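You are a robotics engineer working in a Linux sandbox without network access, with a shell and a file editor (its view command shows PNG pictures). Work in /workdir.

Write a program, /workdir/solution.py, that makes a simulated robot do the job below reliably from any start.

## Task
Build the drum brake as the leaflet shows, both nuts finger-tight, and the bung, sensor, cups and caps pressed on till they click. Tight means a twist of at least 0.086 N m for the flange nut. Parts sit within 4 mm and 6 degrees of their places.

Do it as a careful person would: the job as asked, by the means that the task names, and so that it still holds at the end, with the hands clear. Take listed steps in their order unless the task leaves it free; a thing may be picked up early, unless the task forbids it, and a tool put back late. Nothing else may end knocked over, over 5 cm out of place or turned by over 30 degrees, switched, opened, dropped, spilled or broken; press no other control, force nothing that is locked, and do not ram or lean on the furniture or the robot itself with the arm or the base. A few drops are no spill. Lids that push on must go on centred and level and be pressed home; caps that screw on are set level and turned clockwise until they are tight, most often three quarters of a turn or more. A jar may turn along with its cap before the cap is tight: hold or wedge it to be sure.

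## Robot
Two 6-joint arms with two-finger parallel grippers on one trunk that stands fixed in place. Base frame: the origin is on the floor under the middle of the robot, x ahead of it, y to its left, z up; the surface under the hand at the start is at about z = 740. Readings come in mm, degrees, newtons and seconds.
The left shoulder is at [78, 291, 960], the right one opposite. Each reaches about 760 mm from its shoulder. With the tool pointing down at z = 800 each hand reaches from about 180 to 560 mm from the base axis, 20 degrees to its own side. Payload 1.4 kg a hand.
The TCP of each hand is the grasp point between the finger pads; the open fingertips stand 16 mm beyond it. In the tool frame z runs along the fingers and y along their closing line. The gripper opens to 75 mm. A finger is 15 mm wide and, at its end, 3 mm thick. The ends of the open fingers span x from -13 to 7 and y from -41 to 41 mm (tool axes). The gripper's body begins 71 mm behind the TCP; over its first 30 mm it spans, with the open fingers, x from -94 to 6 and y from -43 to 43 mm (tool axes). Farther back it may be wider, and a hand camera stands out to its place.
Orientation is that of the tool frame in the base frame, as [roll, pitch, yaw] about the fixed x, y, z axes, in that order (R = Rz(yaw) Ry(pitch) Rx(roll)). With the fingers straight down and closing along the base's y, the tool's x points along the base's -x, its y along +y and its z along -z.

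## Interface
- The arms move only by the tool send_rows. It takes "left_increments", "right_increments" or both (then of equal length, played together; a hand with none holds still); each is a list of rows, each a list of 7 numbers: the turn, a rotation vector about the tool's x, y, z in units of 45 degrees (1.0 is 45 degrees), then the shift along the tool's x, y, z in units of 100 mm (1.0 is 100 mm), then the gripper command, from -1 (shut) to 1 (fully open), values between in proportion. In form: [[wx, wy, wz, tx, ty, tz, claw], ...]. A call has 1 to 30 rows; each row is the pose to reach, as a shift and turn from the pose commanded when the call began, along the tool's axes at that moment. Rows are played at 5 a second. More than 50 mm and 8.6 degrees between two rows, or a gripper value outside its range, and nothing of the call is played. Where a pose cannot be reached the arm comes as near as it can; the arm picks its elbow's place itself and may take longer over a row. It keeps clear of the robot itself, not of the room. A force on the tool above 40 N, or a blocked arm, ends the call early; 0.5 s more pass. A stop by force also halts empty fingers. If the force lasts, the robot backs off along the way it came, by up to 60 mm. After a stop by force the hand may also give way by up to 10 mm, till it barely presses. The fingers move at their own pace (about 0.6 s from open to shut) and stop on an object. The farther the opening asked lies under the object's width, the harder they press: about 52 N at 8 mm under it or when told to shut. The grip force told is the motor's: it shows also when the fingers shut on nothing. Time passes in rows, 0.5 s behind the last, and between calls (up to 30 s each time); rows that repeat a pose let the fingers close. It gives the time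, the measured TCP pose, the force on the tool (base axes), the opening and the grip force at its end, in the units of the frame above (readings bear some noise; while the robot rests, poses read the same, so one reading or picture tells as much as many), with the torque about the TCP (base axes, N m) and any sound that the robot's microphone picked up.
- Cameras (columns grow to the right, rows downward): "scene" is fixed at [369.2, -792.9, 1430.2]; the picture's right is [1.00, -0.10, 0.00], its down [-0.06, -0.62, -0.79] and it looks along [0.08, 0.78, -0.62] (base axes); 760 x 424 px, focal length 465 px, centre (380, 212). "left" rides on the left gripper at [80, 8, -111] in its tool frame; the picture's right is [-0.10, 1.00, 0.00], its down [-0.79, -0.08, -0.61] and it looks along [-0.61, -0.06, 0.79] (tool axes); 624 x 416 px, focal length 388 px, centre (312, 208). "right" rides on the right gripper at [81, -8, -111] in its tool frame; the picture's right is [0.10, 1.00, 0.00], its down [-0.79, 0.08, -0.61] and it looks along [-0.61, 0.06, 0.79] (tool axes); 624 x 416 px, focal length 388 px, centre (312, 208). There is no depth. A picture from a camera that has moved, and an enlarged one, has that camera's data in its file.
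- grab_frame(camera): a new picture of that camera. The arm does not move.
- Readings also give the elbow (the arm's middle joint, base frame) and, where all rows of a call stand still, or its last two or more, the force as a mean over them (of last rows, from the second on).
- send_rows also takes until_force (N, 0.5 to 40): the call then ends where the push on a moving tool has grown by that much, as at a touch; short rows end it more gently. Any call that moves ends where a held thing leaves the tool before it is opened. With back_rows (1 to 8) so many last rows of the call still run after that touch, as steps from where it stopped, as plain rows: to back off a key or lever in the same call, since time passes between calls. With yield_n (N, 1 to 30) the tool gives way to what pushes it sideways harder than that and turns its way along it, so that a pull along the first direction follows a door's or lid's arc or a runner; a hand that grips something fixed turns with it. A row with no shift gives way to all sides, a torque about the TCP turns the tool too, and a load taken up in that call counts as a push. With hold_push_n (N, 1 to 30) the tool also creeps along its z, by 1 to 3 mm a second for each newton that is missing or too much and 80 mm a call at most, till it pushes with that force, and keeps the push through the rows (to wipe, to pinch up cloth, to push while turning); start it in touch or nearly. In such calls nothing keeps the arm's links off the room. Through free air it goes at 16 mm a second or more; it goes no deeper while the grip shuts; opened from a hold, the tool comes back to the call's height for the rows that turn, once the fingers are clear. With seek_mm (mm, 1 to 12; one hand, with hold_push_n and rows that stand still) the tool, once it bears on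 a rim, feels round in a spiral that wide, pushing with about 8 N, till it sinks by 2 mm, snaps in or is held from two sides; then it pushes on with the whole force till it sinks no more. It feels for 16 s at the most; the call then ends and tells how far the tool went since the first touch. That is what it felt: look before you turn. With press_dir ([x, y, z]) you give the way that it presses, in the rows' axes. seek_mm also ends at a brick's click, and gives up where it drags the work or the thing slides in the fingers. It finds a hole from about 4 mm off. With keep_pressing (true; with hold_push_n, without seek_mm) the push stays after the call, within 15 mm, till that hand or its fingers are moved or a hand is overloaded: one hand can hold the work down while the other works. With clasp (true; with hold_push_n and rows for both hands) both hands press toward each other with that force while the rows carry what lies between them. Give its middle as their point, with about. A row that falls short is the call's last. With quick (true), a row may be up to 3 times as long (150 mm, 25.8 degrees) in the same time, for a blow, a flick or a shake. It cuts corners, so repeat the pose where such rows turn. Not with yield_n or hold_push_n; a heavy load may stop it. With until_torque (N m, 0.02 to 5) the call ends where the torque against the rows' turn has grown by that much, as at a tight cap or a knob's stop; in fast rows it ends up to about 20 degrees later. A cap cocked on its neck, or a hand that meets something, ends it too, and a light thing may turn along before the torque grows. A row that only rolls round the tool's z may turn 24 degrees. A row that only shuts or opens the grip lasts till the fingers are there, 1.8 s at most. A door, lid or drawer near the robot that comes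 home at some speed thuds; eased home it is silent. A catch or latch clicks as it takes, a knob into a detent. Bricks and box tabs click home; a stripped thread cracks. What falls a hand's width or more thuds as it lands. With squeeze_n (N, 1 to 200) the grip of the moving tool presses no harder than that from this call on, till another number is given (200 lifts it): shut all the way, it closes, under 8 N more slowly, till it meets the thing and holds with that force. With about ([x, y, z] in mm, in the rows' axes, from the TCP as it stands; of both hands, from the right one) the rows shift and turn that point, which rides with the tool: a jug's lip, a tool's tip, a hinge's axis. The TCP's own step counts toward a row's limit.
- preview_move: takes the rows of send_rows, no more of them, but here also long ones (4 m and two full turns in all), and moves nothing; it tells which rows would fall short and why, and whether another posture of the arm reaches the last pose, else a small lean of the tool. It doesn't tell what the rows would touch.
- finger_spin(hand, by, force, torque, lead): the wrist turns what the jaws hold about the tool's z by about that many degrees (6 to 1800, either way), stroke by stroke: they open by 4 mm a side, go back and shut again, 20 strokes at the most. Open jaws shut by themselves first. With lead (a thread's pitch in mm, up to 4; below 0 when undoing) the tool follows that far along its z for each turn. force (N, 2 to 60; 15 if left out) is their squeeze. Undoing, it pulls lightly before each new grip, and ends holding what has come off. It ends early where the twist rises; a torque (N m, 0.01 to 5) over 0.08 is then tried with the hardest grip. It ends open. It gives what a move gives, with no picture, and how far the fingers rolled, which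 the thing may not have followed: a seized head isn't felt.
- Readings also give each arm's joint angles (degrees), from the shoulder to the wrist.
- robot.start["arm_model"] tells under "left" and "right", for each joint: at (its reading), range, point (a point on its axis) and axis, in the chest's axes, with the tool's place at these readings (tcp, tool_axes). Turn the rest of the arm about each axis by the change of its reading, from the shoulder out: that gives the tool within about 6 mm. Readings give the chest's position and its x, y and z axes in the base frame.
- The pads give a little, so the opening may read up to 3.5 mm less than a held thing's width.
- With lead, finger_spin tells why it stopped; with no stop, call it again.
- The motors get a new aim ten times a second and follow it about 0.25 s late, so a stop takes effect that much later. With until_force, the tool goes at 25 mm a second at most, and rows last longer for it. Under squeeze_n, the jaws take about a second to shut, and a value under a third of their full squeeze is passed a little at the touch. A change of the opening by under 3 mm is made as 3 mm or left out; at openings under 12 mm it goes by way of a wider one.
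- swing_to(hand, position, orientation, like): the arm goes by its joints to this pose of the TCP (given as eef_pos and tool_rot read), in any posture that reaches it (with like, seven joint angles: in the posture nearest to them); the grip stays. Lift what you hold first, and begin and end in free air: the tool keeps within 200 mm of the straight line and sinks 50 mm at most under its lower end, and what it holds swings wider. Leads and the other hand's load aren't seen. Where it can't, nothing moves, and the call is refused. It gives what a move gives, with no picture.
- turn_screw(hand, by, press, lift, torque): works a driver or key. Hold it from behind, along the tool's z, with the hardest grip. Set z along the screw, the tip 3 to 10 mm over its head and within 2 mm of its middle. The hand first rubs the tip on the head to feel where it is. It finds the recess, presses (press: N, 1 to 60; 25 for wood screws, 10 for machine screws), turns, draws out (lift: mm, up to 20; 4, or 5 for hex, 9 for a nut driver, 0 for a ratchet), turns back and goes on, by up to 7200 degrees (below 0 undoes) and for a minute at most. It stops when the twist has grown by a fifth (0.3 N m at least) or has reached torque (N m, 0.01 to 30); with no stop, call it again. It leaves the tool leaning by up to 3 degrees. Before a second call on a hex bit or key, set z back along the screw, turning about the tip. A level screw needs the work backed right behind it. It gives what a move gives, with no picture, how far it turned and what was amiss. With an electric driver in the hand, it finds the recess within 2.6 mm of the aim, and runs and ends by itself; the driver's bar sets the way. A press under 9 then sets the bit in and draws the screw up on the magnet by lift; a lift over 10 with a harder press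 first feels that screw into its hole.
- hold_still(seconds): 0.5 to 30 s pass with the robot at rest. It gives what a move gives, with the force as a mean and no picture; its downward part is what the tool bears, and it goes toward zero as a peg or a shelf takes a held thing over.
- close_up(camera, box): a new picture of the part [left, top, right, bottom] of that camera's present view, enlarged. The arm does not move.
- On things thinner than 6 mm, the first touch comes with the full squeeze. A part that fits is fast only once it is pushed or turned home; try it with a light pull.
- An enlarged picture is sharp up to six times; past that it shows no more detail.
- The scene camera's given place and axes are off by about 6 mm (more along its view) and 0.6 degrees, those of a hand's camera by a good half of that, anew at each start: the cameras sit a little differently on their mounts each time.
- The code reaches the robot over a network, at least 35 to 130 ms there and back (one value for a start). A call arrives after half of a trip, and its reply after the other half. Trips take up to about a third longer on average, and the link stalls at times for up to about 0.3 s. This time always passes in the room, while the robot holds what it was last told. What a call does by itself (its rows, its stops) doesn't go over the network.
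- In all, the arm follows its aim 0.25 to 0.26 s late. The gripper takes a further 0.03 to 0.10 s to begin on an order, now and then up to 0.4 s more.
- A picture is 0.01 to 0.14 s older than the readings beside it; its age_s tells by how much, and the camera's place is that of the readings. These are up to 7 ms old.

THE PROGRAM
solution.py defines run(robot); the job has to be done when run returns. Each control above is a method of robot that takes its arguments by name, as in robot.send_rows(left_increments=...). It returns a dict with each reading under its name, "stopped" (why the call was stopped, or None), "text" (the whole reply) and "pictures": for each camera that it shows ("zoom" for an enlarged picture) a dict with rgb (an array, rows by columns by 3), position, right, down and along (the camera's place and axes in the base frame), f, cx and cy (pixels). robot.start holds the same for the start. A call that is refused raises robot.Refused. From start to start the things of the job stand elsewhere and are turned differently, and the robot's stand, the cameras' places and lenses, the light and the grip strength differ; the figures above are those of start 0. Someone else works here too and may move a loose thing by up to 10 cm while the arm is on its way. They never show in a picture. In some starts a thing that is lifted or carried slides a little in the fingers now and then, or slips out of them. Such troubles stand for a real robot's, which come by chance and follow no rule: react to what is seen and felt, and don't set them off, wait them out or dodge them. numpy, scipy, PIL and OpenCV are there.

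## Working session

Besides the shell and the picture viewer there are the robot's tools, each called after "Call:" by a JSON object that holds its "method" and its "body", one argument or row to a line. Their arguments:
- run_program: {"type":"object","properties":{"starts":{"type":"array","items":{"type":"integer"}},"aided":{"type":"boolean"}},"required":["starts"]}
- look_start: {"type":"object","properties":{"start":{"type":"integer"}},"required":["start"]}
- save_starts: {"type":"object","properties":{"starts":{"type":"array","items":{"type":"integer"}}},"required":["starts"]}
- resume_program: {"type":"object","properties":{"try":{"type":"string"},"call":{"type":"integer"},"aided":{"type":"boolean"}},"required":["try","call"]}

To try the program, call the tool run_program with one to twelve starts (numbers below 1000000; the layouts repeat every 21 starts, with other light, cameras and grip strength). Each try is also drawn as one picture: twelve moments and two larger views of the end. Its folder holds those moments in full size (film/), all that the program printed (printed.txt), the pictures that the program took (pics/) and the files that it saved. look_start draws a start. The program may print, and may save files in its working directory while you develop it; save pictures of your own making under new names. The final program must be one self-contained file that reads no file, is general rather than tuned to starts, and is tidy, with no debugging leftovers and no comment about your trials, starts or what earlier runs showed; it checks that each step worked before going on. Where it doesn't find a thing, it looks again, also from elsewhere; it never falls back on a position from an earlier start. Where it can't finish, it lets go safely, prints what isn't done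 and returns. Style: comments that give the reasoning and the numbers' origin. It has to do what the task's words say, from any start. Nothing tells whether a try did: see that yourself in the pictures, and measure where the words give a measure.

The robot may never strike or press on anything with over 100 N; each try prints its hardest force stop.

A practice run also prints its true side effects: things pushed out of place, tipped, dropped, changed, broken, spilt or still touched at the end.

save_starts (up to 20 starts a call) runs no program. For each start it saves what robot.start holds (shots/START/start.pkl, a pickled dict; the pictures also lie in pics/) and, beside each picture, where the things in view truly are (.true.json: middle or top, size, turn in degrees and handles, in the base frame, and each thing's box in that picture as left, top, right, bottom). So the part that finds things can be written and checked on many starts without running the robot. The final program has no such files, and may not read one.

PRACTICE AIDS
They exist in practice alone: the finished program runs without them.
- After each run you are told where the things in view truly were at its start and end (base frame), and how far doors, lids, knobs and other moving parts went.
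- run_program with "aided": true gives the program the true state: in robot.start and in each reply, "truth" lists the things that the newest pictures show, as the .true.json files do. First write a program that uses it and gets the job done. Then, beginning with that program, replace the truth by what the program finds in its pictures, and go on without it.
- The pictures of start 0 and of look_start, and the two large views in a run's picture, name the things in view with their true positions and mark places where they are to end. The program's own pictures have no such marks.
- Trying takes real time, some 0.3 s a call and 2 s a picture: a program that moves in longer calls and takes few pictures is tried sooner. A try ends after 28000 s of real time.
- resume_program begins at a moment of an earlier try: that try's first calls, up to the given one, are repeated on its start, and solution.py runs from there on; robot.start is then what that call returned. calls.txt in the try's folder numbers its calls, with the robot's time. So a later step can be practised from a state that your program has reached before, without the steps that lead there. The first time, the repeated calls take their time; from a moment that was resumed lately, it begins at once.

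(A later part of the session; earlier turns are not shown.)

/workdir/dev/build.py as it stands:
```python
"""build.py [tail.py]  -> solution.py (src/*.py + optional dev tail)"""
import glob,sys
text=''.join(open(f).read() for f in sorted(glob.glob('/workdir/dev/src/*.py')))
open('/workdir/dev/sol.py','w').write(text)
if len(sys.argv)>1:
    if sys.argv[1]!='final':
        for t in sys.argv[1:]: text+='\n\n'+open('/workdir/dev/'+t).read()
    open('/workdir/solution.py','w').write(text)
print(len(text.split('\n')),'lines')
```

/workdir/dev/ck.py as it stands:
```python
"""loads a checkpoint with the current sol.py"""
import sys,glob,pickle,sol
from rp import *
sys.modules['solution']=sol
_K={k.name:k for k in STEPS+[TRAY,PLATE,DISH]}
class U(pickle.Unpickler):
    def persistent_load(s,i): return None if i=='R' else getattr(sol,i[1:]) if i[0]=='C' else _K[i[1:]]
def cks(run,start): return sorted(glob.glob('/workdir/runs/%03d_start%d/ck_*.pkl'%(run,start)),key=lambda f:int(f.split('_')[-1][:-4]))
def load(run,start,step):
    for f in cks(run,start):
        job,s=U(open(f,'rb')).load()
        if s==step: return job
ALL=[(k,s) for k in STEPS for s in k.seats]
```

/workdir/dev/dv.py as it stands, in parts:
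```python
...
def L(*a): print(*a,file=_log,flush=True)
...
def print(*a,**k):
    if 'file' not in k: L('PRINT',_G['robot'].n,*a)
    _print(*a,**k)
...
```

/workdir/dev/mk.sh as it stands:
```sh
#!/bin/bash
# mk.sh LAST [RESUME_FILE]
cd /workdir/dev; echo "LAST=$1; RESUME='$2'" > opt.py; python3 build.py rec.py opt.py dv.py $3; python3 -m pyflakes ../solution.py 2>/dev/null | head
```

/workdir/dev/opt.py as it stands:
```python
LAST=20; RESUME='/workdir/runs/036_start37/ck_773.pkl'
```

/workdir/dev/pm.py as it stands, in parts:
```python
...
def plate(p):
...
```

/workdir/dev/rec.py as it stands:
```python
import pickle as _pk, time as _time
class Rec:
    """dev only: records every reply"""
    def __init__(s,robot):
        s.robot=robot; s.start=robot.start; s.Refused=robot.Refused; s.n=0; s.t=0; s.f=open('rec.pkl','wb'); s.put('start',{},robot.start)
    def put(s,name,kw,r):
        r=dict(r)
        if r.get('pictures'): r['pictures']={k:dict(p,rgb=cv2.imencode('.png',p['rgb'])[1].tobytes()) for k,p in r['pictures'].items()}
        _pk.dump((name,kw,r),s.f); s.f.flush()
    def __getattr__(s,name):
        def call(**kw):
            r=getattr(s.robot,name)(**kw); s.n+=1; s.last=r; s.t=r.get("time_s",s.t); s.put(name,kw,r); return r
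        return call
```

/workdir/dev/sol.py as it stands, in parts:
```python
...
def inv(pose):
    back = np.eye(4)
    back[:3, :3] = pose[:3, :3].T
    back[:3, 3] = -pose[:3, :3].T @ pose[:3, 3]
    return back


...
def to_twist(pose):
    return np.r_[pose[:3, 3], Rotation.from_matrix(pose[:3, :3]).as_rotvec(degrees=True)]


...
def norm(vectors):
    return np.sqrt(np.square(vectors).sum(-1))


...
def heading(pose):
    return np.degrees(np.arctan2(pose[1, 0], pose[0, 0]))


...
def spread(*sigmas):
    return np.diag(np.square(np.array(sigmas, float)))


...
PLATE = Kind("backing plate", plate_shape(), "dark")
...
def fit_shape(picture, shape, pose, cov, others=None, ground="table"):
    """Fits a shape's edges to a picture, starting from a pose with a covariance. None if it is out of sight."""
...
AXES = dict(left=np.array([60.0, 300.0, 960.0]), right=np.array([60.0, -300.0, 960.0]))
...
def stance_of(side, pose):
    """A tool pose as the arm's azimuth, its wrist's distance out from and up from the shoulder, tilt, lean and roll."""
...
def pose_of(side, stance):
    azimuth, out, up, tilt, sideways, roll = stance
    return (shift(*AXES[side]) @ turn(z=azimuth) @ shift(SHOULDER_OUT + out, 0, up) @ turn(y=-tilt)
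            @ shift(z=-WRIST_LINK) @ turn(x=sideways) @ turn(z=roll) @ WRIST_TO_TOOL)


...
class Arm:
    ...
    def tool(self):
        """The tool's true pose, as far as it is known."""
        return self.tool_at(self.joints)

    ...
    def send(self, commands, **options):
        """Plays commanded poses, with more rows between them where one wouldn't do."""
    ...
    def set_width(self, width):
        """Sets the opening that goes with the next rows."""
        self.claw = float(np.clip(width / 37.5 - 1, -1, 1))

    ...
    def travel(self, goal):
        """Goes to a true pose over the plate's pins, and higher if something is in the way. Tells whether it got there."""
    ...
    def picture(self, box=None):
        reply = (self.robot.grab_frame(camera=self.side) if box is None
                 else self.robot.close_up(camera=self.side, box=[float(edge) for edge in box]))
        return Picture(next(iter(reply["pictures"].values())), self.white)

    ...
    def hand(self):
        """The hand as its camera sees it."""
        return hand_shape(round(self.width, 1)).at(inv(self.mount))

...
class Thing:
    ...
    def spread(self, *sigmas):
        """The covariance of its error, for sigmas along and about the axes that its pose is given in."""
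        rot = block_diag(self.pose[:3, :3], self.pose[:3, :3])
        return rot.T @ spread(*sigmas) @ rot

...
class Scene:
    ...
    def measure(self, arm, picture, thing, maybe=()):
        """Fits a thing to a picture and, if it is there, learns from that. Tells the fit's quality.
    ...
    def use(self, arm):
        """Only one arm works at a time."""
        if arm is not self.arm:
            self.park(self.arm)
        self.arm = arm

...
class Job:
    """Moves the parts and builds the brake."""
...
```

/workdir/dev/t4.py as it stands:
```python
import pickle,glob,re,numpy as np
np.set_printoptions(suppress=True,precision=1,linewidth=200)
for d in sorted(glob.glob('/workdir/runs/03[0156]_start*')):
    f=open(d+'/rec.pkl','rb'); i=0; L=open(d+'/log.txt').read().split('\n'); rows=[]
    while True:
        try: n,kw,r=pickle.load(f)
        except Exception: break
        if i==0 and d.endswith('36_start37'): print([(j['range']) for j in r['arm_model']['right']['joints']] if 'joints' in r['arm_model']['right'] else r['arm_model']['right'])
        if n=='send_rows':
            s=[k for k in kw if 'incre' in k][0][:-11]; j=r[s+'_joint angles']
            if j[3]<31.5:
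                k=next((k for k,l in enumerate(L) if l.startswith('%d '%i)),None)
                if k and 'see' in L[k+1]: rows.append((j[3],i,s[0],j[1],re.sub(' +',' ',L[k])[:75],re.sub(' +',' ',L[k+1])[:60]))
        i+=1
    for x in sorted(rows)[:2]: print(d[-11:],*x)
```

Call:
{"method": "resume_program", "body": {
  "try": "036_start37",
  "call": 773
}}

```text
start 37: the program ran to its end; ended at 1307 s after 6 calls; force stops 0; side effects: none; picture: runs/037_start37/film.png
truly, at the start (base frame, mm): wheel cylinder middle [441.0, 170.0, 757.0], turned -91.0 degrees; anchor block middle [354.0, 328.0, 749.0], turned -67.0 degrees; anchor cover plate middle [445.0, 377.0, 754.0], turned -99.0 degrees; leading brake shoe middle [571.0, 160.0, 756.0], turned -107.0 degrees; green hold-down spring middle [397.0, -269.0, 747.0], turned -114.0 degrees; trailing brake shoe middle [511.0, -116.0, 756.0], turned -72.0 degrees; green hold-down spring middle [548.0, -284.0, 747.0], turned -124.0 degrees; handbrake lever middle [592.0, 353.0, 760.0], turned -9.0 degrees; adjuster pawl middle [559.0, 360.0, 760.0], turned -9.0 degrees; adjuster strut middle [496.0, 368.0, 757.0], turned -99.0 degrees; red return spring middle [759.0, -254.0, 746.0], turned -117.0 degrees; blue return spring middle [594.0, -322.0, 746.0], turned -99.0 degrees; spring cup middle [341.0, -256.0, 744.0], turned -102.0 degrees; teal pivot cap middle [327.0, -133.0, 745.0], turned -111.0 degrees; flange nut middle [347.0, 157.0, 746.0], turned -119.0 degrees; spring cup middle [392.0, -360.0, 744.0], turned -61.0 degrees
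truly, at the end (base frame, mm): wheel cylinder middle [607.0, 40.0, 785.0], turned -90.0 degrees; anchor block middle [457.0, 40.0, 777.0], turned -90.0 degrees; anchor cover plate middle [457.0, 39.0, 788.0], turned 89.0 degrees; leading brake shoe middle [533.0, 103.0, 784.0], turned -90.0 degrees; trailing brake shoe middle [533.0, -23.0, 784.0], turned -90.0 degrees; green hold-down spring middle [536.0, -40.0, 793.0], turned -50.0 degrees; handbrake lever middle [540.0, -12.0, 793.0], turned -91.0 degrees; adjuster pawl middle [568.0, 88.0, 793.0], turned -90.0 degrees; adjuster strut middle [565.0, 40.0, 793.0], turned -90.0 degrees; blue return spring middle [594.0, -322.0, 746.0], turned -99.0 degrees; spring cup middle [535.0, -39.0, 805.0], turned -29.0 degrees; teal pivot cap middle [327.0, -133.0, 745.0], turned -111.0 degrees; flange nut middle [457.0, 55.0, 795.0], turned -124.0 degrees; spring cup middle [535.0, 119.0, 805.0], turned -32.0 degrees; teal pivot cap middle [459.0, -207.0, 745.0], turned -64.0 degrees; flange nut middle [457.0, 25.0, 795.0], turned -113.0 degrees
                       ~~~~^^^^^^^^^^^^^^^^^^^
  File "solution.py", line 2190, in shot
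    z=robot.close_up(camera='scene',box=[float(x) for x in (p[0]-110,p[1]-62,p[0]+110,p[1]+62)])['pictures']['zoom']
      ~~~~~~~~~~~~~~^^^^^^^^^^^^^^^^^^^^^^^^^^^^^^^^^^^^^^^^^^^^^^^^^^^^^^^^^^^^^^^^^^^^^^^^^^^^
  File "solution.py", line 2079, in call
    r=getattr(s.robot,name)(**kw); s.n+=1; s.last=r; s.t=r.get("time_s",s.t); s.put(name,kw,r); return r
           ~~~~~~~~~~~~^^
Refused: -0.3179598859078112 is not a number from 0 to 424
```

```bash
cd /workdir/dev; sed -i 's/^        z=robot.close_up/        p=np.clip(p,(111,63),(649,361)); z=robot.close_up/' x1.py; ./mk.sh 20 /workdir/runs/036_start37/ck_773.pkl x1.py
```

```text
2203 lines
```

Call:
{"method": "resume_program", "body": {
  "try": "036_start37",
  "call": 773
}}

```text
start 37: the program ran to its end; ended at 1325 s after 29 calls; force stops 3, the hardest at 40 N; side effects: none; picture: runs/038_start37/film.png
truly, at the start (base frame, mm): wheel cylinder middle [441.0, 170.0, 757.0], turned -91.0 degrees; anchor block middle [354.0, 328.0, 749.0], turned -67.0 degrees; anchor cover plate middle [445.0, 377.0, 754.0], turned -99.0 degrees; leading brake shoe middle [571.0, 160.0, 756.0], turned -107.0 degrees; green hold-down spring middle [397.0, -269.0, 747.0], turned -114.0 degrees; trailing brake shoe middle [511.0, -116.0, 756.0], turned -72.0 degrees; green hold-down spring middle [548.0, -284.0, 747.0], turned -124.0 degrees; handbrake lever middle [592.0, 353.0, 760.0], turned -9.0 degrees; adjuster pawl middle [559.0, 360.0, 760.0], turned -9.0 degrees; adjuster strut middle [496.0, 368.0, 757.0], turned -99.0 degrees; red return spring middle [759.0, -254.0, 746.0], turned -117.0 degrees; blue return spring middle [594.0, -322.0, 746.0], turned -99.0 degrees; spring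 cup middle [341.0, -256.0, 744.0], turned -102.0 degrees; teal pivot cap middle [327.0, -133.0, 745.0], turned -111.0 degrees; flange nut middle [347.0, 157.0, 746.0], turned -119.0 degrees; spring cup middle [392.0, -360.0, 744.0], turned -61.0 degrees
truly, at the end (base frame, mm): wheel cylinder middle [607.0, 40.0, 785.0], turned -90.0 degrees; anchor block middle [457.0, 40.0, 777.0], turned -90.0 degrees; anchor cover plate middle [457.0, 39.0, 788.0], turned 89.0 degrees; leading brake shoe middle [533.0, 103.0, 784.0], turned -90.0 degrees; trailing brake shoe middle [533.0, -23.0, 784.0], turned -90.0 degrees; handbrake lever middle [540.0, -12.0, 793.0], turned -91.0 degrees; adjuster pawl middle [568.0, 88.0, 793.0], turned -90.0 degrees; adjuster strut middle [565.0, 40.0, 793.0], turned -90.0 degrees; blue return spring middle [594.0, -322.0, 746.0], turned -99.0 degrees; spring cup middle [535.0, -39.0, 805.0], turned -29.0 degrees; teal pivot cap middle [327.0, -133.0, 745.0], turned -111.0 degrees; flange nut middle [457.0, 55.0, 795.0], turned -124.0 degrees; spring cup middle [535.0, 119.0, 805.0], turned -32.0 degrees; teal pivot cap middle [459.0, -207.0, 745.0], turned -64.0 degrees; flange nut middle [457.0, 25.0, 795.0], turned -113.0 degrees; wheel speed sensor middle [508.0, 69.0, 787.0], turned -112.0 degrees
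```

```bash
cd /workdir/runs/038_start37; cat log.txt | cut -c1-260
```

```text
774  travel l by [-266.5  353.8   79.4] miss [ 2.5  0.1 -1.9] 0.3 f[1.1 0.7 0.9] w27.5
775  travel r by [424.5 109.4   9.5] miss [0.2 0.4 0.6] 0.6 f[-6.4 -2.0 -0.4] w74.9
776  send r [ 698.5 -283.5  916.1] r-24 tw0.03 f[4.1 0.7 0.3] w74.9 {'until_force': 15}
S500 up150 [8.0, 58.1, 0.0, 43.8, 26.2, 115.1, 23.9] [4.1 0.7 0.3] [ 715.6 -262.5  932.7] [ 715.9 -265.1  935.7] None
779  send r [ 707.5 -283.6  920.0] r-24 tw-0.01 f[-5.3 -0.7 -0.6] w74.9 {'until_force': 15}
S508 up150 [8.1, 62.0, 0.0, 35.7, 29.8, 115.3, 23.9] [-5.3 -0.7 -0.6] [ 724.7 -261.2  936.9] [ 724.2 -263.9  935.7] None
781  send r [ 710.8 -282.9  920.0] r-24 tw-0.03 f[-4.0 -1.0 -1.4] w74.9 {'until_force': 15}
S511 up150 [8.0, 63.7, 0.0, 32.6, 31.0, 115.3, 23.9] [-4.0 -1.0 -1.4] [ 728.1 -261.0  937.1] [ 727.3 -263.5  935.7] None
783  send r [ 709.1 -283.2  910.5] r-24 tw-0.03 f[3.7 0.3 0.5] w74.9 STOP stopped in row 4 (right hand): the force on the tool changed by as much as was asked; the commanded pose now l {'until_force': 15}
S513 up150 [8.1, 65.8, 0.0, 29.8, 33.3, 115.3, 23.9] [3.7 0.3 0.5] [ 726.9 -261.0  927.1] [ 726.9 -261.0  927.1] stopped in row 4 (right hand): the force on the tool changed by as much as was asked; the commanded pose now lies on the row's line, as far along a
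785  send r [ 704.8 -284.4  892.1] r-24 tw0.01 f[3.8 0.5 0.8] w74.9 STOP stopped in row 2 (right hand): the force on the tool passed its limit at 40 N (the readings are from after the {'until_force': 15}
S515 up150 [8.1, 67.5, 0.0, 29.6, 34.3, 115.5, 24.0] [3.8 0.5 0.8] [ 723.2 -262.3  907.8] [ 723.2 -262.3  907.8] stopped in row 2 (right hand): the force on the tool passed its limit at 40 N (the readings are from after the stop); the commanded pose is now the
787  send r [ 699.9 -284.8  881.8] r-24 tw0.00 f[-5.7 -0.9 -2.8] w74.9 STOP stopped in row 1 (right hand): the force on the tool changed by as much as was asked; the commanded pose now l {'until_force': 15}
S516 up150 [8.0, 67.9, 0.0, 30.2, 35.0, 115.5, 23.9] [-5.7 -0.9 -2.8] [ 718.7 -263.1  896.8] [ 718.7 -263.1  896.8] stopped in row 1 (right hand): the force on the tool changed by as much as was asked; the commanded pose now lies on the row's line, as far alon
789  travel r by [ 31.6  21.9 -11.1] miss [ 4.5 -2.1  7.8] 1.6 f[ 6.1  0.9 -0.9] w74.9
790  send r [ 720.9 -282.8  865.3] r-24 tw-0.03 f[-3.1  0.1 -0.6] w74.9 {'until_force': 15}
S500 up85 [7.9, 65.9, 0.0, 41.6, 18.3, 115.5, 23.9] [-3.1  0.1 -0.6] [ 738.3 -261.3  883.0] [ 731.5 -262.9  870.7] None
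792  send r [ 728.6 -281.8  865.6] r-24 tw0.01 f[-6.1 -1.0 -0.5] w74.9 {'until_force': 15}
S508 up85 [8.0, 69.9, 0.0, 33.7, 22.0, 115.5, 23.9] [-6.1 -1.0 -0.5] [ 746.3 -260.1  883.5] [ 739.5 -261.8  870.7] None
794  send r [ 731.8 -281.8  868.0] r-24 tw-0.02 f[-5.5 -1.7  0.1] w74.9 {'until_force': 15}
S511 up85 [8.0, 71.6, 0.0, 29.9, 23.8, 115.5, 23.9] [-5.5 -1.7  0.1] [ 749.5 -259.5  886.1] [ 742.5 -261.3  870.7] None
796  send r [ 720.6 -282.9  838.1] r-24 tw0.01 f[ 6.1  2.0 -0.8] w74.9 STOP stopped in row 2 (right hand): the force on the tool passed its limit at 40 N (the readings are from after the {'until_force': 15}
S513 up85 [8.0, 73.7, 0.0, 30.3, 25.8, 115.4, 23.9] [ 6.1  2.0 -0.8] [ 739.4 -260.6  854.6] [ 739.4 -260.6  854.6] stopped in row 2 (right hand): the force on the tool passed its limit at 40 N (the readings are from after the stop); the commanded pose is now t
798  send r [ 718.7 -283.0  831.2] r-24 tw0.03 f[ 4.7  0.8 -1.3] w74.9 STOP stopped in row 1 (right hand): the force on the tool passed its limit at 40 N (the readings are from after the {'until_force': 15}
S515 up85 [8.0, 74.4, 0.0, 29.9, 26.2, 115.5, 23.9] [ 4.7  0.8 -1.3] [ 737.7 -260.6  847.4] [ 737.7 -260.6  847.4] stopped in row 1 (right hand): the force on the tool passed its limit at 40 N (the readings are from after the stop); the commanded pose is now t
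800  send r [ 714.5 -283.3  824.2] r-24 tw0.03 f[ 5.8  1.7 -0.3] w74.9 STOP stopped in row 1 (right hand): the force on the tool changed by as much as was asked; the commanded pose now l {'until_force': 15}
S516 up85 [8.0, 74.4, 0.0, 30.6, 26.6, 115.4, 23.8] [ 5.8  1.7 -0.3] [ 734.0 -261.6  841.5] [ 734.0 -261.6  841.5] stopped in row 1 (right hand): the force on the tool changed by as much as was asked; the commanded pose now lies on the row's line, as far along
802  travel r by [-424.5  -91.7  105.8] miss [ 4.9  0.3 -3.3] 2.0 f[ 1.9 -0.4  0.3] w74.9
#### end call 802 t 1325.0 cpu 1 rss 120
```

View /workdir/runs/038_start37/exp.png

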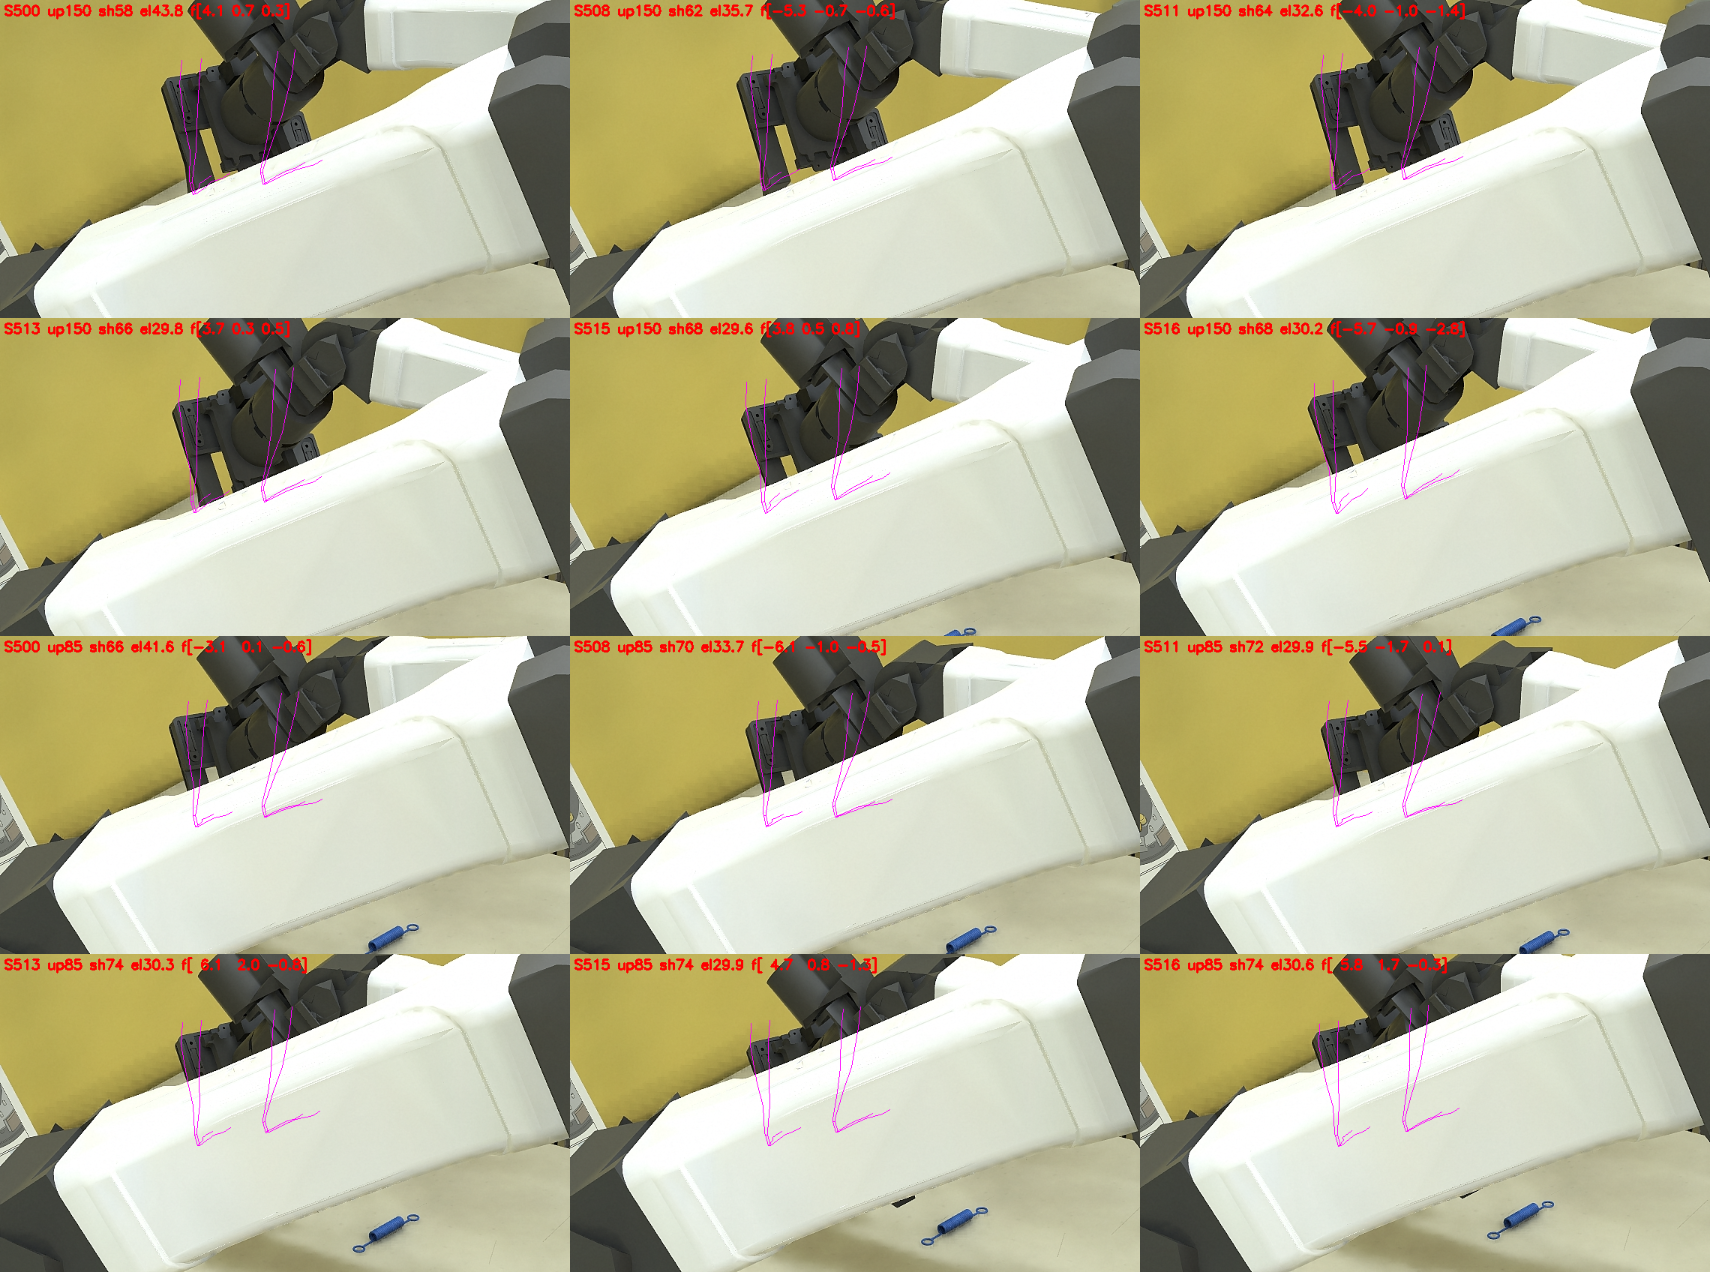

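```bash
cd /workdir/dev; cat p6.py; cat > t5.py <<'E'
from ck import *
import re
for d in sorted(glob.glob('/workdir/runs/03[0156]_start*')):
    run,st=map(int,re.findall(r'\d+',d))
    fs=cks(run,st)
    for f in (fs[0],fs[-1]):
        try: job,s=U(open(f,'rb')).load()
        except Exception as e: print(d,e); continue
        print(run,st,s,job.scene.plate.pose[:3,3],'%.1f'%heading(job.scene.plate.pose),*[np.r_[a.offset,to_twist(a.bend)[:3]] for a in job.scene.arms])
E
python3 t5.py
```

```text
# plan all parts from a run's first checkpoint
from ck import *
for a in sys.argv[1:]:
    run,s=map(int,a.split(':')); job=load(run,s,0); sc=job.scene; P=sc.plate.pose
    t0=time.time(); line=''
    for k,seat in ALL:
        ts=job.loose(k)
        if not ts: line+=' |'+k.name[:5]+' missing'; continue
        goal=P@shift(*seat)@shift(z=k.drop)
        p,t=min(((plan_step(sc,t,goal),t) for t in ts),key=lambda x:x[0].cost if x[0] else 99)
        line+=' |'+k.name.split()[-1 if 'spring ' in k.name or 'cap' in k.name else 0][:3]
        st=lambda p,x:norm(p.arm.stance_for(x@p.grasp.tool)[1:3])
        if p and p.goal is not goal:
            line+=' %s%d>'%(p.arm.side[0],round(180-lean(p.grasp.tool)))+('(%d)'%st(p,p.start@p.first))*int(st(p,p.start@p.first)>503); t.pose=p.goal; p=plan_step(sc,t,goal)
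        if p:
            line+=' %s%d c%.0f'%(p.arm.side[0],round(180-lean(p.grasp.tool)),p.cost)+('!' if p.goal is not goal else '')+('(%d)'%st(p,p.start@p.first))*int(st(p,p.start@p.first)>503)+('[%d]'%st(p,goal@p.last))*int(st(p,goal@p.last)>499)
        else: line+=' NONE(%d,%d,%d)'%(*t.pose[:2,3],heading(t.pose))
        t.pose=P@shift(*seat); t.seat=seat
    print(s,'%.0fs'%(time.time()-t0),line,flush=True)
30 0 0 [543.68  34.13 768.08] -0.5 [-0.29  0.93 -1.36 -1.78 -0.12  3.04  0.19 -0.71 -3.77] [ 0.01  0.33 -0.6  -1.45 -1.06  0.09  0.23  0.22 -4.  ]
30 0 20 [544.85  35.36 767.82] -0.1 [ 0.1   0.55 -0.36 -2.16 -0.1   2.58 -0.54  0.02 -3.97] [-0.21 -0.23  0.8  -2.92 -0.96  1.43 -1.   -0.02 -4.51]Traceback (most recent call last):
  File "/workdir/dev/t5.py", line 6, in <module>
    for f in (fs[0],fs[-1]):
              ~~^^^
IndexError: list index out of range
```

```bash
cd /workdir/dev; sed -i 's/    for f in (fs\[0\],fs\[-1\]):/    for f in fs[-1:]:/' t5.py; python3 t5.py; ls -d /workdir/runs/03[2-4]*
```

```text
30 0 20 [544.85  35.36 767.82] -0.1 [ 0.1   0.55 -0.36 -2.16 -0.1   2.58 -0.54  0.02 -3.97] [-0.21 -0.23  0.8  -2.92 -0.96  1.43 -1.   -0.02 -4.51]
30 4 1 [535.23  46.55 767.98] 1.1 [ 1.88  1.28 -1.1   2.38 -0.92  3.43 -1.62 -0.22 -3.16] [ 1.21  0.11  0.4  -2.69 -0.64 -2.37  0.14  0.27 -6.87]
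30 5 20 [529.73  36.57 768.19] -0.3 [-0.59  0.41 -0.26  1.12  1.28  0.42 -0.51  0.3  -3.35] [-0.51  1.28 -1.28  2.97 -0.44  2.91 -1.45  0.17 -2.55]
30 9 20 [540.53  35.12 768.3 ] -0.1 [ 0.28  0.31 -0.01 -1.49 -1.53  0.22 -0.75  0.05 -4.12] [ 0.31  0.42 -0.07 -1.21 -1.86  1.59 -0.84 -0.05 -5.17]
31 1 12 [531.98  46.55 768.38] 0.9 [ 0.89  0.39 -0.09  1.82  0.44  0.56 -0.98  0.08 -2.85] [ 1.05 -0.14  1.25 -1.72 -0.4   0.56 -0.06  0.97 -6.4 ]
31 10 19 [522.85  45.49 767.96] 0.6 [ 0.16  0.62 -0.41  4.42  1.58 -1.45 -0.45  0.22 -1.37] [ 0.61  0.38  0.57  1.42  0.05  0.3  -0.98  0.39 -3.57]
31 17 19 [533.45  26.47 768.07] -1.6 [-1.22 -0.1   0.45 -1.68 -0.2   2.11 -0.19  0.05 -3.06] [-1.22  1.43 -1.21  4.03 -2.26 -1.06 -0.92  0.36 -5.66]
31 2 10 [528.34  45.67 768.09] 1.5 [ 1.75  0.95 -0.68  3.85 -1.1   2.49 -1.1   0.27 -2.68] [ 1.89 -0.57  1.69 -1.85 -2.35  1.36 -0.42  0.82 -5.16]
31 3 3 [528.18  49.95 768.03] 1.1 [ 1.38  1.13 -1.14  3.93 -0.11 -4.49 -1.28  0.93 -1.17] [ 0.65  0.42  0.37 -0.89  1.62 -0.37  0.34  0.81 -6.16]
31 4 19 [535.42  48.04 767.98] 1.9 [ 2.16  1.17 -0.94  2.42 -1.33  3.84 -1.16  0.23 -3.22] [ 1.11 -0.49  1.25 -3.69 -0.46 -1.46 -0.55  0.43 -6.2 ]
35 1 19 [533.2   46.22 768.04] 1.0 [ 0.88  0.84 -1.04  2.38  0.    0.64 -0.86  0.21 -2.99] [ 0.54 -0.25  1.11 -1.7   0.31  1.24 -0.63  0.39 -4.23]
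35 13 19 [527.76  41.7  768.35] 0.4 [ 0.6   0.58 -0.54  2.86 -0.47 -0.65 -0.94  0.2  -2.  ] [ 0.27 -0.14  1.31  0.36  0.47  2.16 -0.95  0.47 -3.2 ]
35 14 19 [545.37  39.84 768.29] 0.6 [ 1.2   0.74 -1.02 -1.11 -2.21 -0.36 -0.63  0.19 -3.79] [ 0.47 -0.46  1.96 -4.78 -1.28 -0.28 -1.16 -0.73 -7.23]
35 16 10 [527.89  25.97 768.34] -1.5 [-1.9  -0.18  0.73 -0.64  1.26  2.2  -0.98  0.15 -3.15] [-1.31  1.57 -1.36  5.7  -2.39 -0.63 -1.2  -0.55 -3.83]
35 18 19 [526.92  42.31 768.41] -0.0 [-0.08  0.58 -0.22  2.41  0.43 -2.66 -0.97  0.17 -3.19] [-0.6   0.85  0.24  1.65  1.17 -1.51 -1.15  0.15 -5.29]
35 19 19 [533.21  40.46 768.31] 0.6 [ 0.12  0.55 -0.33  0.94  0.63 -0.01 -0.79 -0.08 -3.37] [ 0.62  0.25  0.87 -1.09 -1.03  0.94 -1.25  0.13 -5.77]
35 2 19 [528.08  45.37 767.8 ] 1.6 [ 1.64  1.03 -0.94  4.29 -1.37  2.46 -1.04  0.37 -2.28] [ 2.08 -1.37  3.01 -2.43 -2.53  1.34 -1.02  0.17 -3.4 ]
35 3 19 [528.09  52.54 767.97] 1.4 [ 1.84  1.23 -1.13  4.28 -0.47 -4.21 -0.93  0.21 -3.22] [ 0.91  0.47  0.07 -1.1   1.88  0.46 -0.47 -0.14 -4.96]
36 27 19 [539.28  51.46 768.02] 1.6 [ 0.66  1.08 -1.36  1.21  1.77 -2.93 -1.03  0.26 -4.37] [ 1.2   0.07  0.78 -4.96  1.7   3.22 -0.89  0.25 -8.15]
36 28 19 [529.99  33.69 767.97] -0.2 [-0.04  0.53 -0.34  1.3  -0.43  5.14 -0.98  0.33 -2.89] [-0.29  0.46  0.49  0.97 -1.44  2.89  0.24  0.2  -4.72]
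36 29 19 [528.85  33.46 768.15] -0.3 [ 0.01  0.53 -0.06  0.97 -1.34  1.57 -0.87  0.2  -3.68] [-0.87  0.55  0.34  2.46 -0.35 -0.59 -0.39 -0.06 -4.85]
36 32 19 [536.01  43.82 768.03] 0.4 [-0.6   0.15  0.27 -0.3   2.84 -0.85 -0.77  0.04 -3.58] [ 0.15  0.8  -0.39 -1.19  1.08  1.04 -0.58 -0.32 -6.16]
36 33 19 [527.58  57.95 768.26] 3.2 [ 2.52  2.05 -2.09  7.49 -0.01  0.5  -0.76  0.21 -4.5 ] [ 2.45 -1.15  2.82 -5.58  0.19  3.8   0.02 -0.3  -8.79]
36 36 19 [523.26  42.09 767.76] 0.4 [ 0.73  0.78 -0.63  4.28 -0.42 -1.65 -0.94  0.07 -1.17] [ 0.31  0.33  0.9   1.18  0.26  1.98 -0.57  0.26 -4.95]
36 37 16 [528.09  25.29 768.02] -1.7 [-2.02  0.07  0.35 -0.48  1.3   2.23 -0.23 -0.   -3.58] [-1.41  1.35 -1.11  5.51 -2.25 -0.44 -0.44  0.16 -3.47]
/workdir/runs/032_start3
/workdir/runs/033_start1
/workdir/runs/034_start13
/workdir/runs/034_start14
/workdir/runs/034_start15
/workdir/runs/034_start16
/workdir/runs/034_start18
/workdir/runs/034_start19
```

```bash
cd /workdir/dev; sed -e 's/j\[3\]<31.5/j[3]<33/' -e 's/sorted(rows)\[:2\]/sorted(rows)[:4]/' -e '/arm_model/d' -e 's/\[:75\]/[:90]/' t4.py > t6.py; python3 t6.py | sed -e 's/by \[[^]]*\]//' | cut -c1-190
```

```text
/030_start0 18.5 600 r 73.1 600 glide r  miss [-3.9 -4.8 -4.5] 1.4 f[ 1.4 1.1 -1.1] w24.7  see backing pl q0.19
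/030_start0 20.0 158 l 76.5 158 glide l  miss [-3.7 1.3 -4.1] 0.1 f[ 3.1 -0.4 -0.9] w46.0  see backing pl q0.08
/030_start0 23.8 150 l 79.4 150 wriggle l  miss [ 3.7 -1.7 5.3] 0.9 f[1.8 0.8 6.9] w25.1  see backing pl q0.44 moved [ 2.7 -0.4 0.7 -0.1 -0.6 -0.2]
/030_start0 26.1 588 r 70.7 588 glide r  miss [-1.6 -0.9 0.8] 0.4 f[-0.7 -0.1 0.4] w15.6  see backing pl q0.71 moved [-0.2 0.8 0.5 0.3 0.1 0.2]
/030_start5 27.7 845 l 68.0 845 glide l  miss [ 1.4 -0.6 -2.1] 0.4 f[ 1.9 -1.1 0.1] w21.8  see backing pl q0.72 moved [ 1.2 0.1 0.9 -0.1 -0.2 0.1]
/030_start5 30.3 829 l 69.1 829 travel l  miss [ 0.3 0.0 -3.3] 1.1 f[ 3.1 -1.4 0.1] w12.8  see backing pl q0.70 moved [-2.3 -1.0 -0.7 -0.1 0.4 -0.4]
/030_start5 30.5 575 r 66.3 575 travel r  miss [ 0.5 -1.4 0.0] 0.7 f[-4.8 -1.5 -0.3] w15.8  see backing pl q0.71 moved [ 0.0 -3.2 -0.7 -0.2 0.3 -0.2]
/030_start5 32.4 31 r 59.6 31 travel r  miss [-0.3 1.9 2.3] 0.5 f[ 0.4 -0.8 0.9] w75.0  see backing pl q0.65 moved [ 2.1 -0.0 1.0 0.0 -0.3 -0.0]
/030_start9 22.0 836 l 71.6 836 glide l  miss [-6.3 3.5 -4.0] 0.5 f[-1.5 0.9 0.5] w74.9  see backing pl q0.64 moved [-2.1 1.0 -1.3 0.2 0.4 -0.0]
/030_start9 23.8 881 l 70.8 881 glide l  miss [-3.6 1.6 -6.4] 0.3 f[ 3.4 -2.4 -0.6] w22.0  see backing pl q0.58 moved [ 1.7 0.3 2.5 -0.1 -0.3 0.1]
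/030_start9 25.1 576 r 69.3 576 glide r  miss [-0.9 -0.3 -1.2] 0.1 f[ 1.9 0.3 -0.6] w28.4  see backing pl q0.71
/030_start9 27.8 872 l 72.1 872 glide l  miss [ 0.4 0.1 -0.9] 0.2 f[-4.4 1.2 0.0] w13.0  see backing pl q0.75 moved [ 0.6 0.8 0.1 0.1 -0.1 0.1]
/031_start1 22.8 464 r 72.6 464 glide r  miss [-1.6 -0.2 1.0] 0.3 f[ 0.7 0.7 -0.4] w15.5  see backing pl q0.76 moved [-0.3 2.5 2.2 0.5 -0.1 0.3]
/031_start1 24.2 466 r 73.4 466 wriggle r  miss [-0.3 -0.3 -4.3] 0.2 f[-1.3 -0.7 -1.6] w15.5  see backing pl q0.77 moved [ 1.1 0.6 1.6 0.2 -0.2 0.0]
/031_start1 25.4 475 r 69.7 475 glide r  miss [-6.1 -3.1 -3.8] 0.2 f[ 0.5 1.1 -0.3] w24.5  see backing pl q0.77
/031_start1 25.7 469 r 74.3 469 wriggle r  miss [ 1.3 0.8 -1.0] 0.1 f[2.1 1.1 2.0] w15.5  see backing pl q0.72
031_start10 30.1 461 r 66.6 461 travel r  miss [ 4.2 -0.6 1.2] 0.5 f[4.1 2.5 0.4] w15.3  see backing pl q0.62 moved [ 0.1 -0.7 0.8 0.1 0.2 0.0]
031_start17 17.1 810 l 73.8 810 glide l  miss [-0.3 0.9 1.7] 0.9 f[-1.2 0.4 1.2] w74.9  see backing pl q0.58 moved [ 1.3 -0.5 1.5 -0.1 -0.3 0.1]
031_start17 25.3 616 r 68.2 616 glide r  miss [-3.8 -1.8 -0.8] 0.6 f[-4.8 -1.7 0.1] w24.5  see backing pl q0.17
031_start17 27.6 800 l 72.4 800 glide l  miss [-1.4 0.6 -2.4] 0.5 f[ 3.2 -1.0 -1.6] w62.6  see backing pl q0.66 moved [ 1.2 0.9 0.5 0.0 -0.2 0.2]
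031_start17 28.8 798 l 70.1 798 travel l  miss [-2.7 1.8 2.0] 0.5 f[ 1.2 -1.5 0.5] w62.6  see backing pl q0.73 moved [ 0.0 -1.5 1.2 -0.2 -0.1 -0.1]
/031_start3 25.5 156 l 70.2 156 glide l  miss [-0.1 1.3 1.3] 1.3 f[-3.3 1.2 -0.6] w45.9  see backing pl q0.04
/031_start3 30.8 152 l 72.6 152 wriggle l  miss [ 0.5 -1.4 1.9] 0.3 f[ 3.6 -2.4 1.5] w24.8  see backing pl q0.67 moved [ 1.4 -0.9 0.6 -0.1 -0.2 -0.1]
/031_start3 32.0 149 l 72.1 149 wriggle l  miss [ 2.1 -0.6 -1.1] 0.3 f[-5.3 3.4 -0.5] w24.8  see backing pl q0.68 moved [ 3.0 -0.2 0.4 -0.1 -0.3 0.0]
/031_start4 14.5 611 r 77.6 611 send r [529.4 -43.6 833.6] r64 tw-0.01 f[-3.0 -4.8 1.8] w15.7 STOP out of reach TEXT r  see backing pl q0.30
/031_start4 17.0 665 r 74.2 665 glide r  miss [0.9 1.5 1.2] 0.8 f[ 0.9 0.5 -0.3] w24.3  see backing pl q0.63 moved [-7.8 -3.6 -7.8 -0.7 1.6 0.1]
/031_start4 17.5 606 r 77.2 606 wriggle r  miss [-5.9 -5.2 12.9] 0.5 f[-4.1 -6.6 26.0] w15.7  see backing pl q0.70 moved [-0.4 0.6 -0.9 0.0 0.2 -0.0]
/031_start4 18.5 595 r 74.5 595 glide r  miss [-4.3 -1.8 2.0] 0.1 f[0.5 0.7 0.4] w15.7  see backing pl q0.54 moved [ 0.1 1.1 0.2 0.3 -0.1 0.1]
/035_start1 25.3 485 r 69.5 485 glide r  miss [-6.6 -3.3 -3.7] 0.4 f[-0.4 0.5 -0.2] w24.5  see backing pl q0.71
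/035_start1 25.5 689 r 82.3 689 glide r  miss [-1.3 0.1 -3.1] 0.3 f[ 0.7 -0.1 -0.9] w62.6 {'until_fo  see red spring q0.77
/035_start1 25.8 682 r 85.1 682 glide r  miss [ 0.1 1.8 -2.4] 0.4 f[ 2.0 -0.5 -0.1] w74.5  see red spring q0.77 moved [ 0.9 0.3 0.4 -0.2 0.1 0.0]
/035_start1 31.0 723 l 66.5 723 glide l  miss [0.1 0.1 0.9] 0.1 f[-3.2 1.7 -0.8] w74.9  see backing pl q0.72
035_start13 32.3 747 l 67.0 747 glide l  miss [ 0.8 -0.7 -1.1] 0.1 f[-3.3 1.5 -1.0] w22.0  see backing pl q0.67 moved [ 0.7 -0.1 0.5 -0.0 -0.1 -0.0]
035_start14 29.3 350 l 68.7 350 travel l  miss [-2.8 1.5 2.2] 0.3 f[ 1.2 -1.0 1.1] w23.1  see backing pl q0.59 moved [ 0.6 0.9 0.9 0.1 -0.1 -0.1]
035_start14 31.4 152 l 71.6 152 glide l  miss [ 3.5 -2.8 2.3] 1.4 f[ 0.1 -0.4 -0.7] w46.2  see backing pl q0.61
035_start14 32.5 401 l 69.8 401 send l [467.4 23.1 818.4] r-45 tw0.01 f[-0.2 -0.6 0.6] w23.7 {'quick': True}  see backing pl q0.63
035_start14 32.5 501 l 70.5 501 send l [465.7 24.0 812.3] r-45 tw-0.02 f[ 2.8 -3.0 -0.5] w23.1 {'quick': True}  see backing pl q0.62 moved [ 0.0 -1.1 1.0 -0.1 -0.1 -0.1]
035_start16 29.7 564 r 68.7 564 wriggle r  miss [20.9 8.1 20.1] 7.1 f[-4.8 -3.1 -1.5] w15.5 STOP sto  see backing pl q0.10
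035_start16 30.5 572 r 68.6 572 glide r  miss [-22.4 -10.9 -27.3] 5.8 f[-5.3 -2.8 -2.0] w24.6 STOP s  see backing pl q0.48 moved [ 9.3 3.0 -0.8 0.5 -1.8 0.2]
035_start18 23.6 689 r 69.4 689 glide r  miss [2.1 0.3 1.8] 0.7 f[-3.2 -2.2 -0.4] w25.8  see backing pl q0.74 moved [ 2.1 1.0 0.3 0.2 -0.3 -0.1]
035_start18 32.6 512 r 64.8 512 glide r  miss [-0.3 -0.1 -0.2] 0.2 f[-3.6 -1.2 -1.4] w24.8  see backing pl q0.71
035_start19 25.8 766 l 69.1 766 glide l  miss [-1.5 -0.1 -0.6] 0.4 f[-3.1 1.8 -0.2] w74.8  see backing pl q0.77 moved [-1.0 -0.4 -0.4 -0.0 0.2 -0.1]
/035_start3 26.5 653 l 68.4 653 glide l  miss [-0.3 0.1 2.9] 1.2 f[-2.7 2.6 -0.5] w26.5  see backing pl q0.42 moved [-3.5 0.4 -1.2 0.2 0.6 -0.1]
036_start28 24.3 792 l 70.2 792 glide l  miss [-0.8 0.7 -2.4] 0.2 f[-3.6 1.0 -0.2] w74.7  see backing pl q0.71
036_start28 31.5 881 r 68.8 881 travel r  miss [-1.7 -0.9 -0.3] 0.2 f[-3.9 -1.6 0.1] w12.7  see backing pl q0.51 moved [ 3.1 -1.5 1.2 -0.1 -0.4 -0.2]
036_start28 32.3 648 r 63.9 648 glide r  miss [-0.7 0.1 0.9] 0.3 f[-4.3 -2.2 -0.2] w33.7  see backing pl q0.69
036_start29 28.5 874 l 68.0 874 glide l  miss [ 0.8 -1.8 -1.1] 0.5 f[-2.9 2.2 -1.1] w74.7  see backing pl q0.75
036_start29 29.4 863 l 69.2 863 travel l  miss [ 2.8 -2.9 2.6] 0.5 f[-5.0 2.6 0.1] w62.7  see backing pl q0.73 moved [-1.5 -0.9 -0.5 -0.1 0.3 -0.1]
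036_start32 26.9 777 l 69.1 777 glide l  miss [ 0.7 -0.4 -0.3] 0.2 f[-3.1 1.8 0.3] w74.7  see backing pl q0.77
036_start36 28.5 735 l 67.2 735 glide l  miss [0.7 0.3 1.2] 0.2 f[-4.6 1.9 -0.8] w21.6  see backing pl q0.55 moved [ 8.9 0.2 -2.1 0.2 -1.5 0.2]
036_start36 29.7 748 l 69.1 748 travel l  miss [11.8 -1.3 13.0] 3.0 f[-4.4 3.9 12.0] w12.8  see backing pl q0.00
036_start37 24.4 806 r 82.9 806 glide r  miss [15.1 3.9 26.1] 5.1 f[-7.9 0.5 13.3] w74.6  see red spring q0.00
036_start37 26.0 823 r 82.0 823 glide r  miss [ 5.2 1.2 17.7] 3.3 f[-7.6 -0.4 6.4] w74.6  see red spring q0.02
036_start37 26.2 777 r 81.3 777 glide r  miss [ 7.7 -0.3 26.8] 5.2 f[-28.9 -1.7 17.7] w74.2 STOP  see red spring q0.00
036_start37 26.5 858 r 81.7 858 glide r  miss [13.3 3.8 25.6] 4.8 f[-8.3 0.0 12.6] w74.6  see red spring q0.00
```

```bash
cd /workdir/dev; cat > x1.py <<'E'

def _exp(job):
    sc=job.scene; arm=sc.arms[1]; robot=arm.robot
    sc.use(arm); arm.set_width(75)
    x,y,_=sc.plate.pose[:3,3]-AXES['right']; az=np.degrees(np.arctan2(y,x))
    for up,tilt in ((230,-8),(330,-5)):
        last=np.eye(4)
        for k,S in enumerate((470,490,500,504,507,509,510.5,512,513.5,515,505,490)):
            st=np.array([az,np.sqrt(S*S-up*up),up,tilt,0,0.])
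            if k==0: arm.travel(pose_of('right',st))
            arm.send([pose_of('right',st)]); r=robot.last
            pic=arm.picture()
            if k==0: sc.measure(arm,pic,sc.plate)
            best=None
            for guess in (last,np.eye(4)):
              for s in (1,3):
                f=fit_shape(pic,PLATE.shape,inv(arm.tool@guess@arm.mount)@sc.plate.pose,spread(4*s,4*s,4*s,s,s,s),arm.hand())
                if f and (not best or f.quality>best.quality): best=f
            true=sc.plate.pose@inv(best.pose)@inv(arm.mount); last=inv(arm.tool)@true
            a=stance_of('right',true@inv(arm.bend)); b=stance_of('right',arm.reading)
            L('X S%.1f'%S,np.array(r['right_joint angles'])[[1,3,4]],'f',arm.force,'q%.2f'%best.quality,'S read %.1f true %.1f'%(norm(b[1:3]),norm(a[1:3])),'d',a-b,'dtool',(true-arm.tool)[:3,3],(r['stopped'] or '')[:60])
    raise _Done
Job.build=_exp
E
./mk.sh 20 /workdir/runs/036_start37/ck_773.pkl x1.py
```

```text
2202 lines
```

Call:
{"method": "resume_program", "body": {
  "try": "036_start37",
  "call": 773
}}

```text
start 37: the program ran to its end; ended at 1339 s after 53 calls; force stops 0; side effects: none; picture: runs/039_start37/film.png
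truly, at the start (base frame, mm): wheel cylinder middle [441.0, 170.0, 757.0], turned -91.0 degrees; anchor block middle [354.0, 328.0, 749.0], turned -67.0 degrees; anchor cover plate middle [445.0, 377.0, 754.0], turned -99.0 degrees; leading brake shoe middle [571.0, 160.0, 756.0], turned -107.0 degrees; green hold-down spring middle [397.0, -269.0, 747.0], turned -114.0 degrees; trailing brake shoe middle [511.0, -116.0, 756.0], turned -72.0 degrees; green hold-down spring middle [548.0, -284.0, 747.0], turned -124.0 degrees; handbrake lever middle [592.0, 353.0, 760.0], turned -9.0 degrees; adjuster pawl middle [559.0, 360.0, 760.0], turned -9.0 degrees; adjuster strut middle [496.0, 368.0, 757.0], turned -99.0 degrees; red return spring middle [759.0, -254.0, 746.0], turned -117.0 degrees; blue return spring middle [594.0, -322.0, 746.0], turned -99.0 degrees; spring cup middle [341.0, -256.0, 744.0], turned -102.0 degrees; teal pivot cap middle [327.0, -133.0, 745.0], turned -111.0 degrees; flange nut middle [347.0, 157.0, 746.0], turned -119.0 degrees; spring cup middle [392.0, -360.0, 744.0], turned -61.0 degrees
truly, at the end (base frame, mm): wheel cylinder middle [607.0, 40.0, 785.0], turned -90.0 degrees; anchor block middle [457.0, 40.0, 777.0], turned -90.0 degrees; anchor cover plate middle [457.0, 39.0, 788.0], turned 89.0 degrees; leading brake shoe middle [533.0, 103.0, 784.0], turned -90.0 degrees; trailing brake shoe middle [533.0, -23.0, 784.0], turned -90.0 degrees; handbrake lever middle [540.0, -12.0, 793.0], turned -91.0 degrees; adjuster pawl middle [568.0, 88.0, 793.0], turned -90.0 degrees; adjuster strut middle [565.0, 40.0, 793.0], turned -90.0 degrees; blue return spring middle [594.0, -322.0, 746.0], turned -99.0 degrees; spring cup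 middle [535.0, -39.0, 805.0], turned -29.0 degrees; teal pivot cap middle [327.0, -133.0, 745.0], turned -111.0 degrees; flange nut middle [457.0, 55.0, 795.0], turned -124.0 degrees; spring cup middle [535.0, 119.0, 805.0], turned -32.0 degrees; teal pivot cap middle [459.0, -207.0, 745.0], turned -64.0 degrees; flange nut middle [457.0, 25.0, 795.0], turned -113.0 degrees; wheel speed sensor middle [508.0, 69.0, 787.0], turned -112.0 degrees
```

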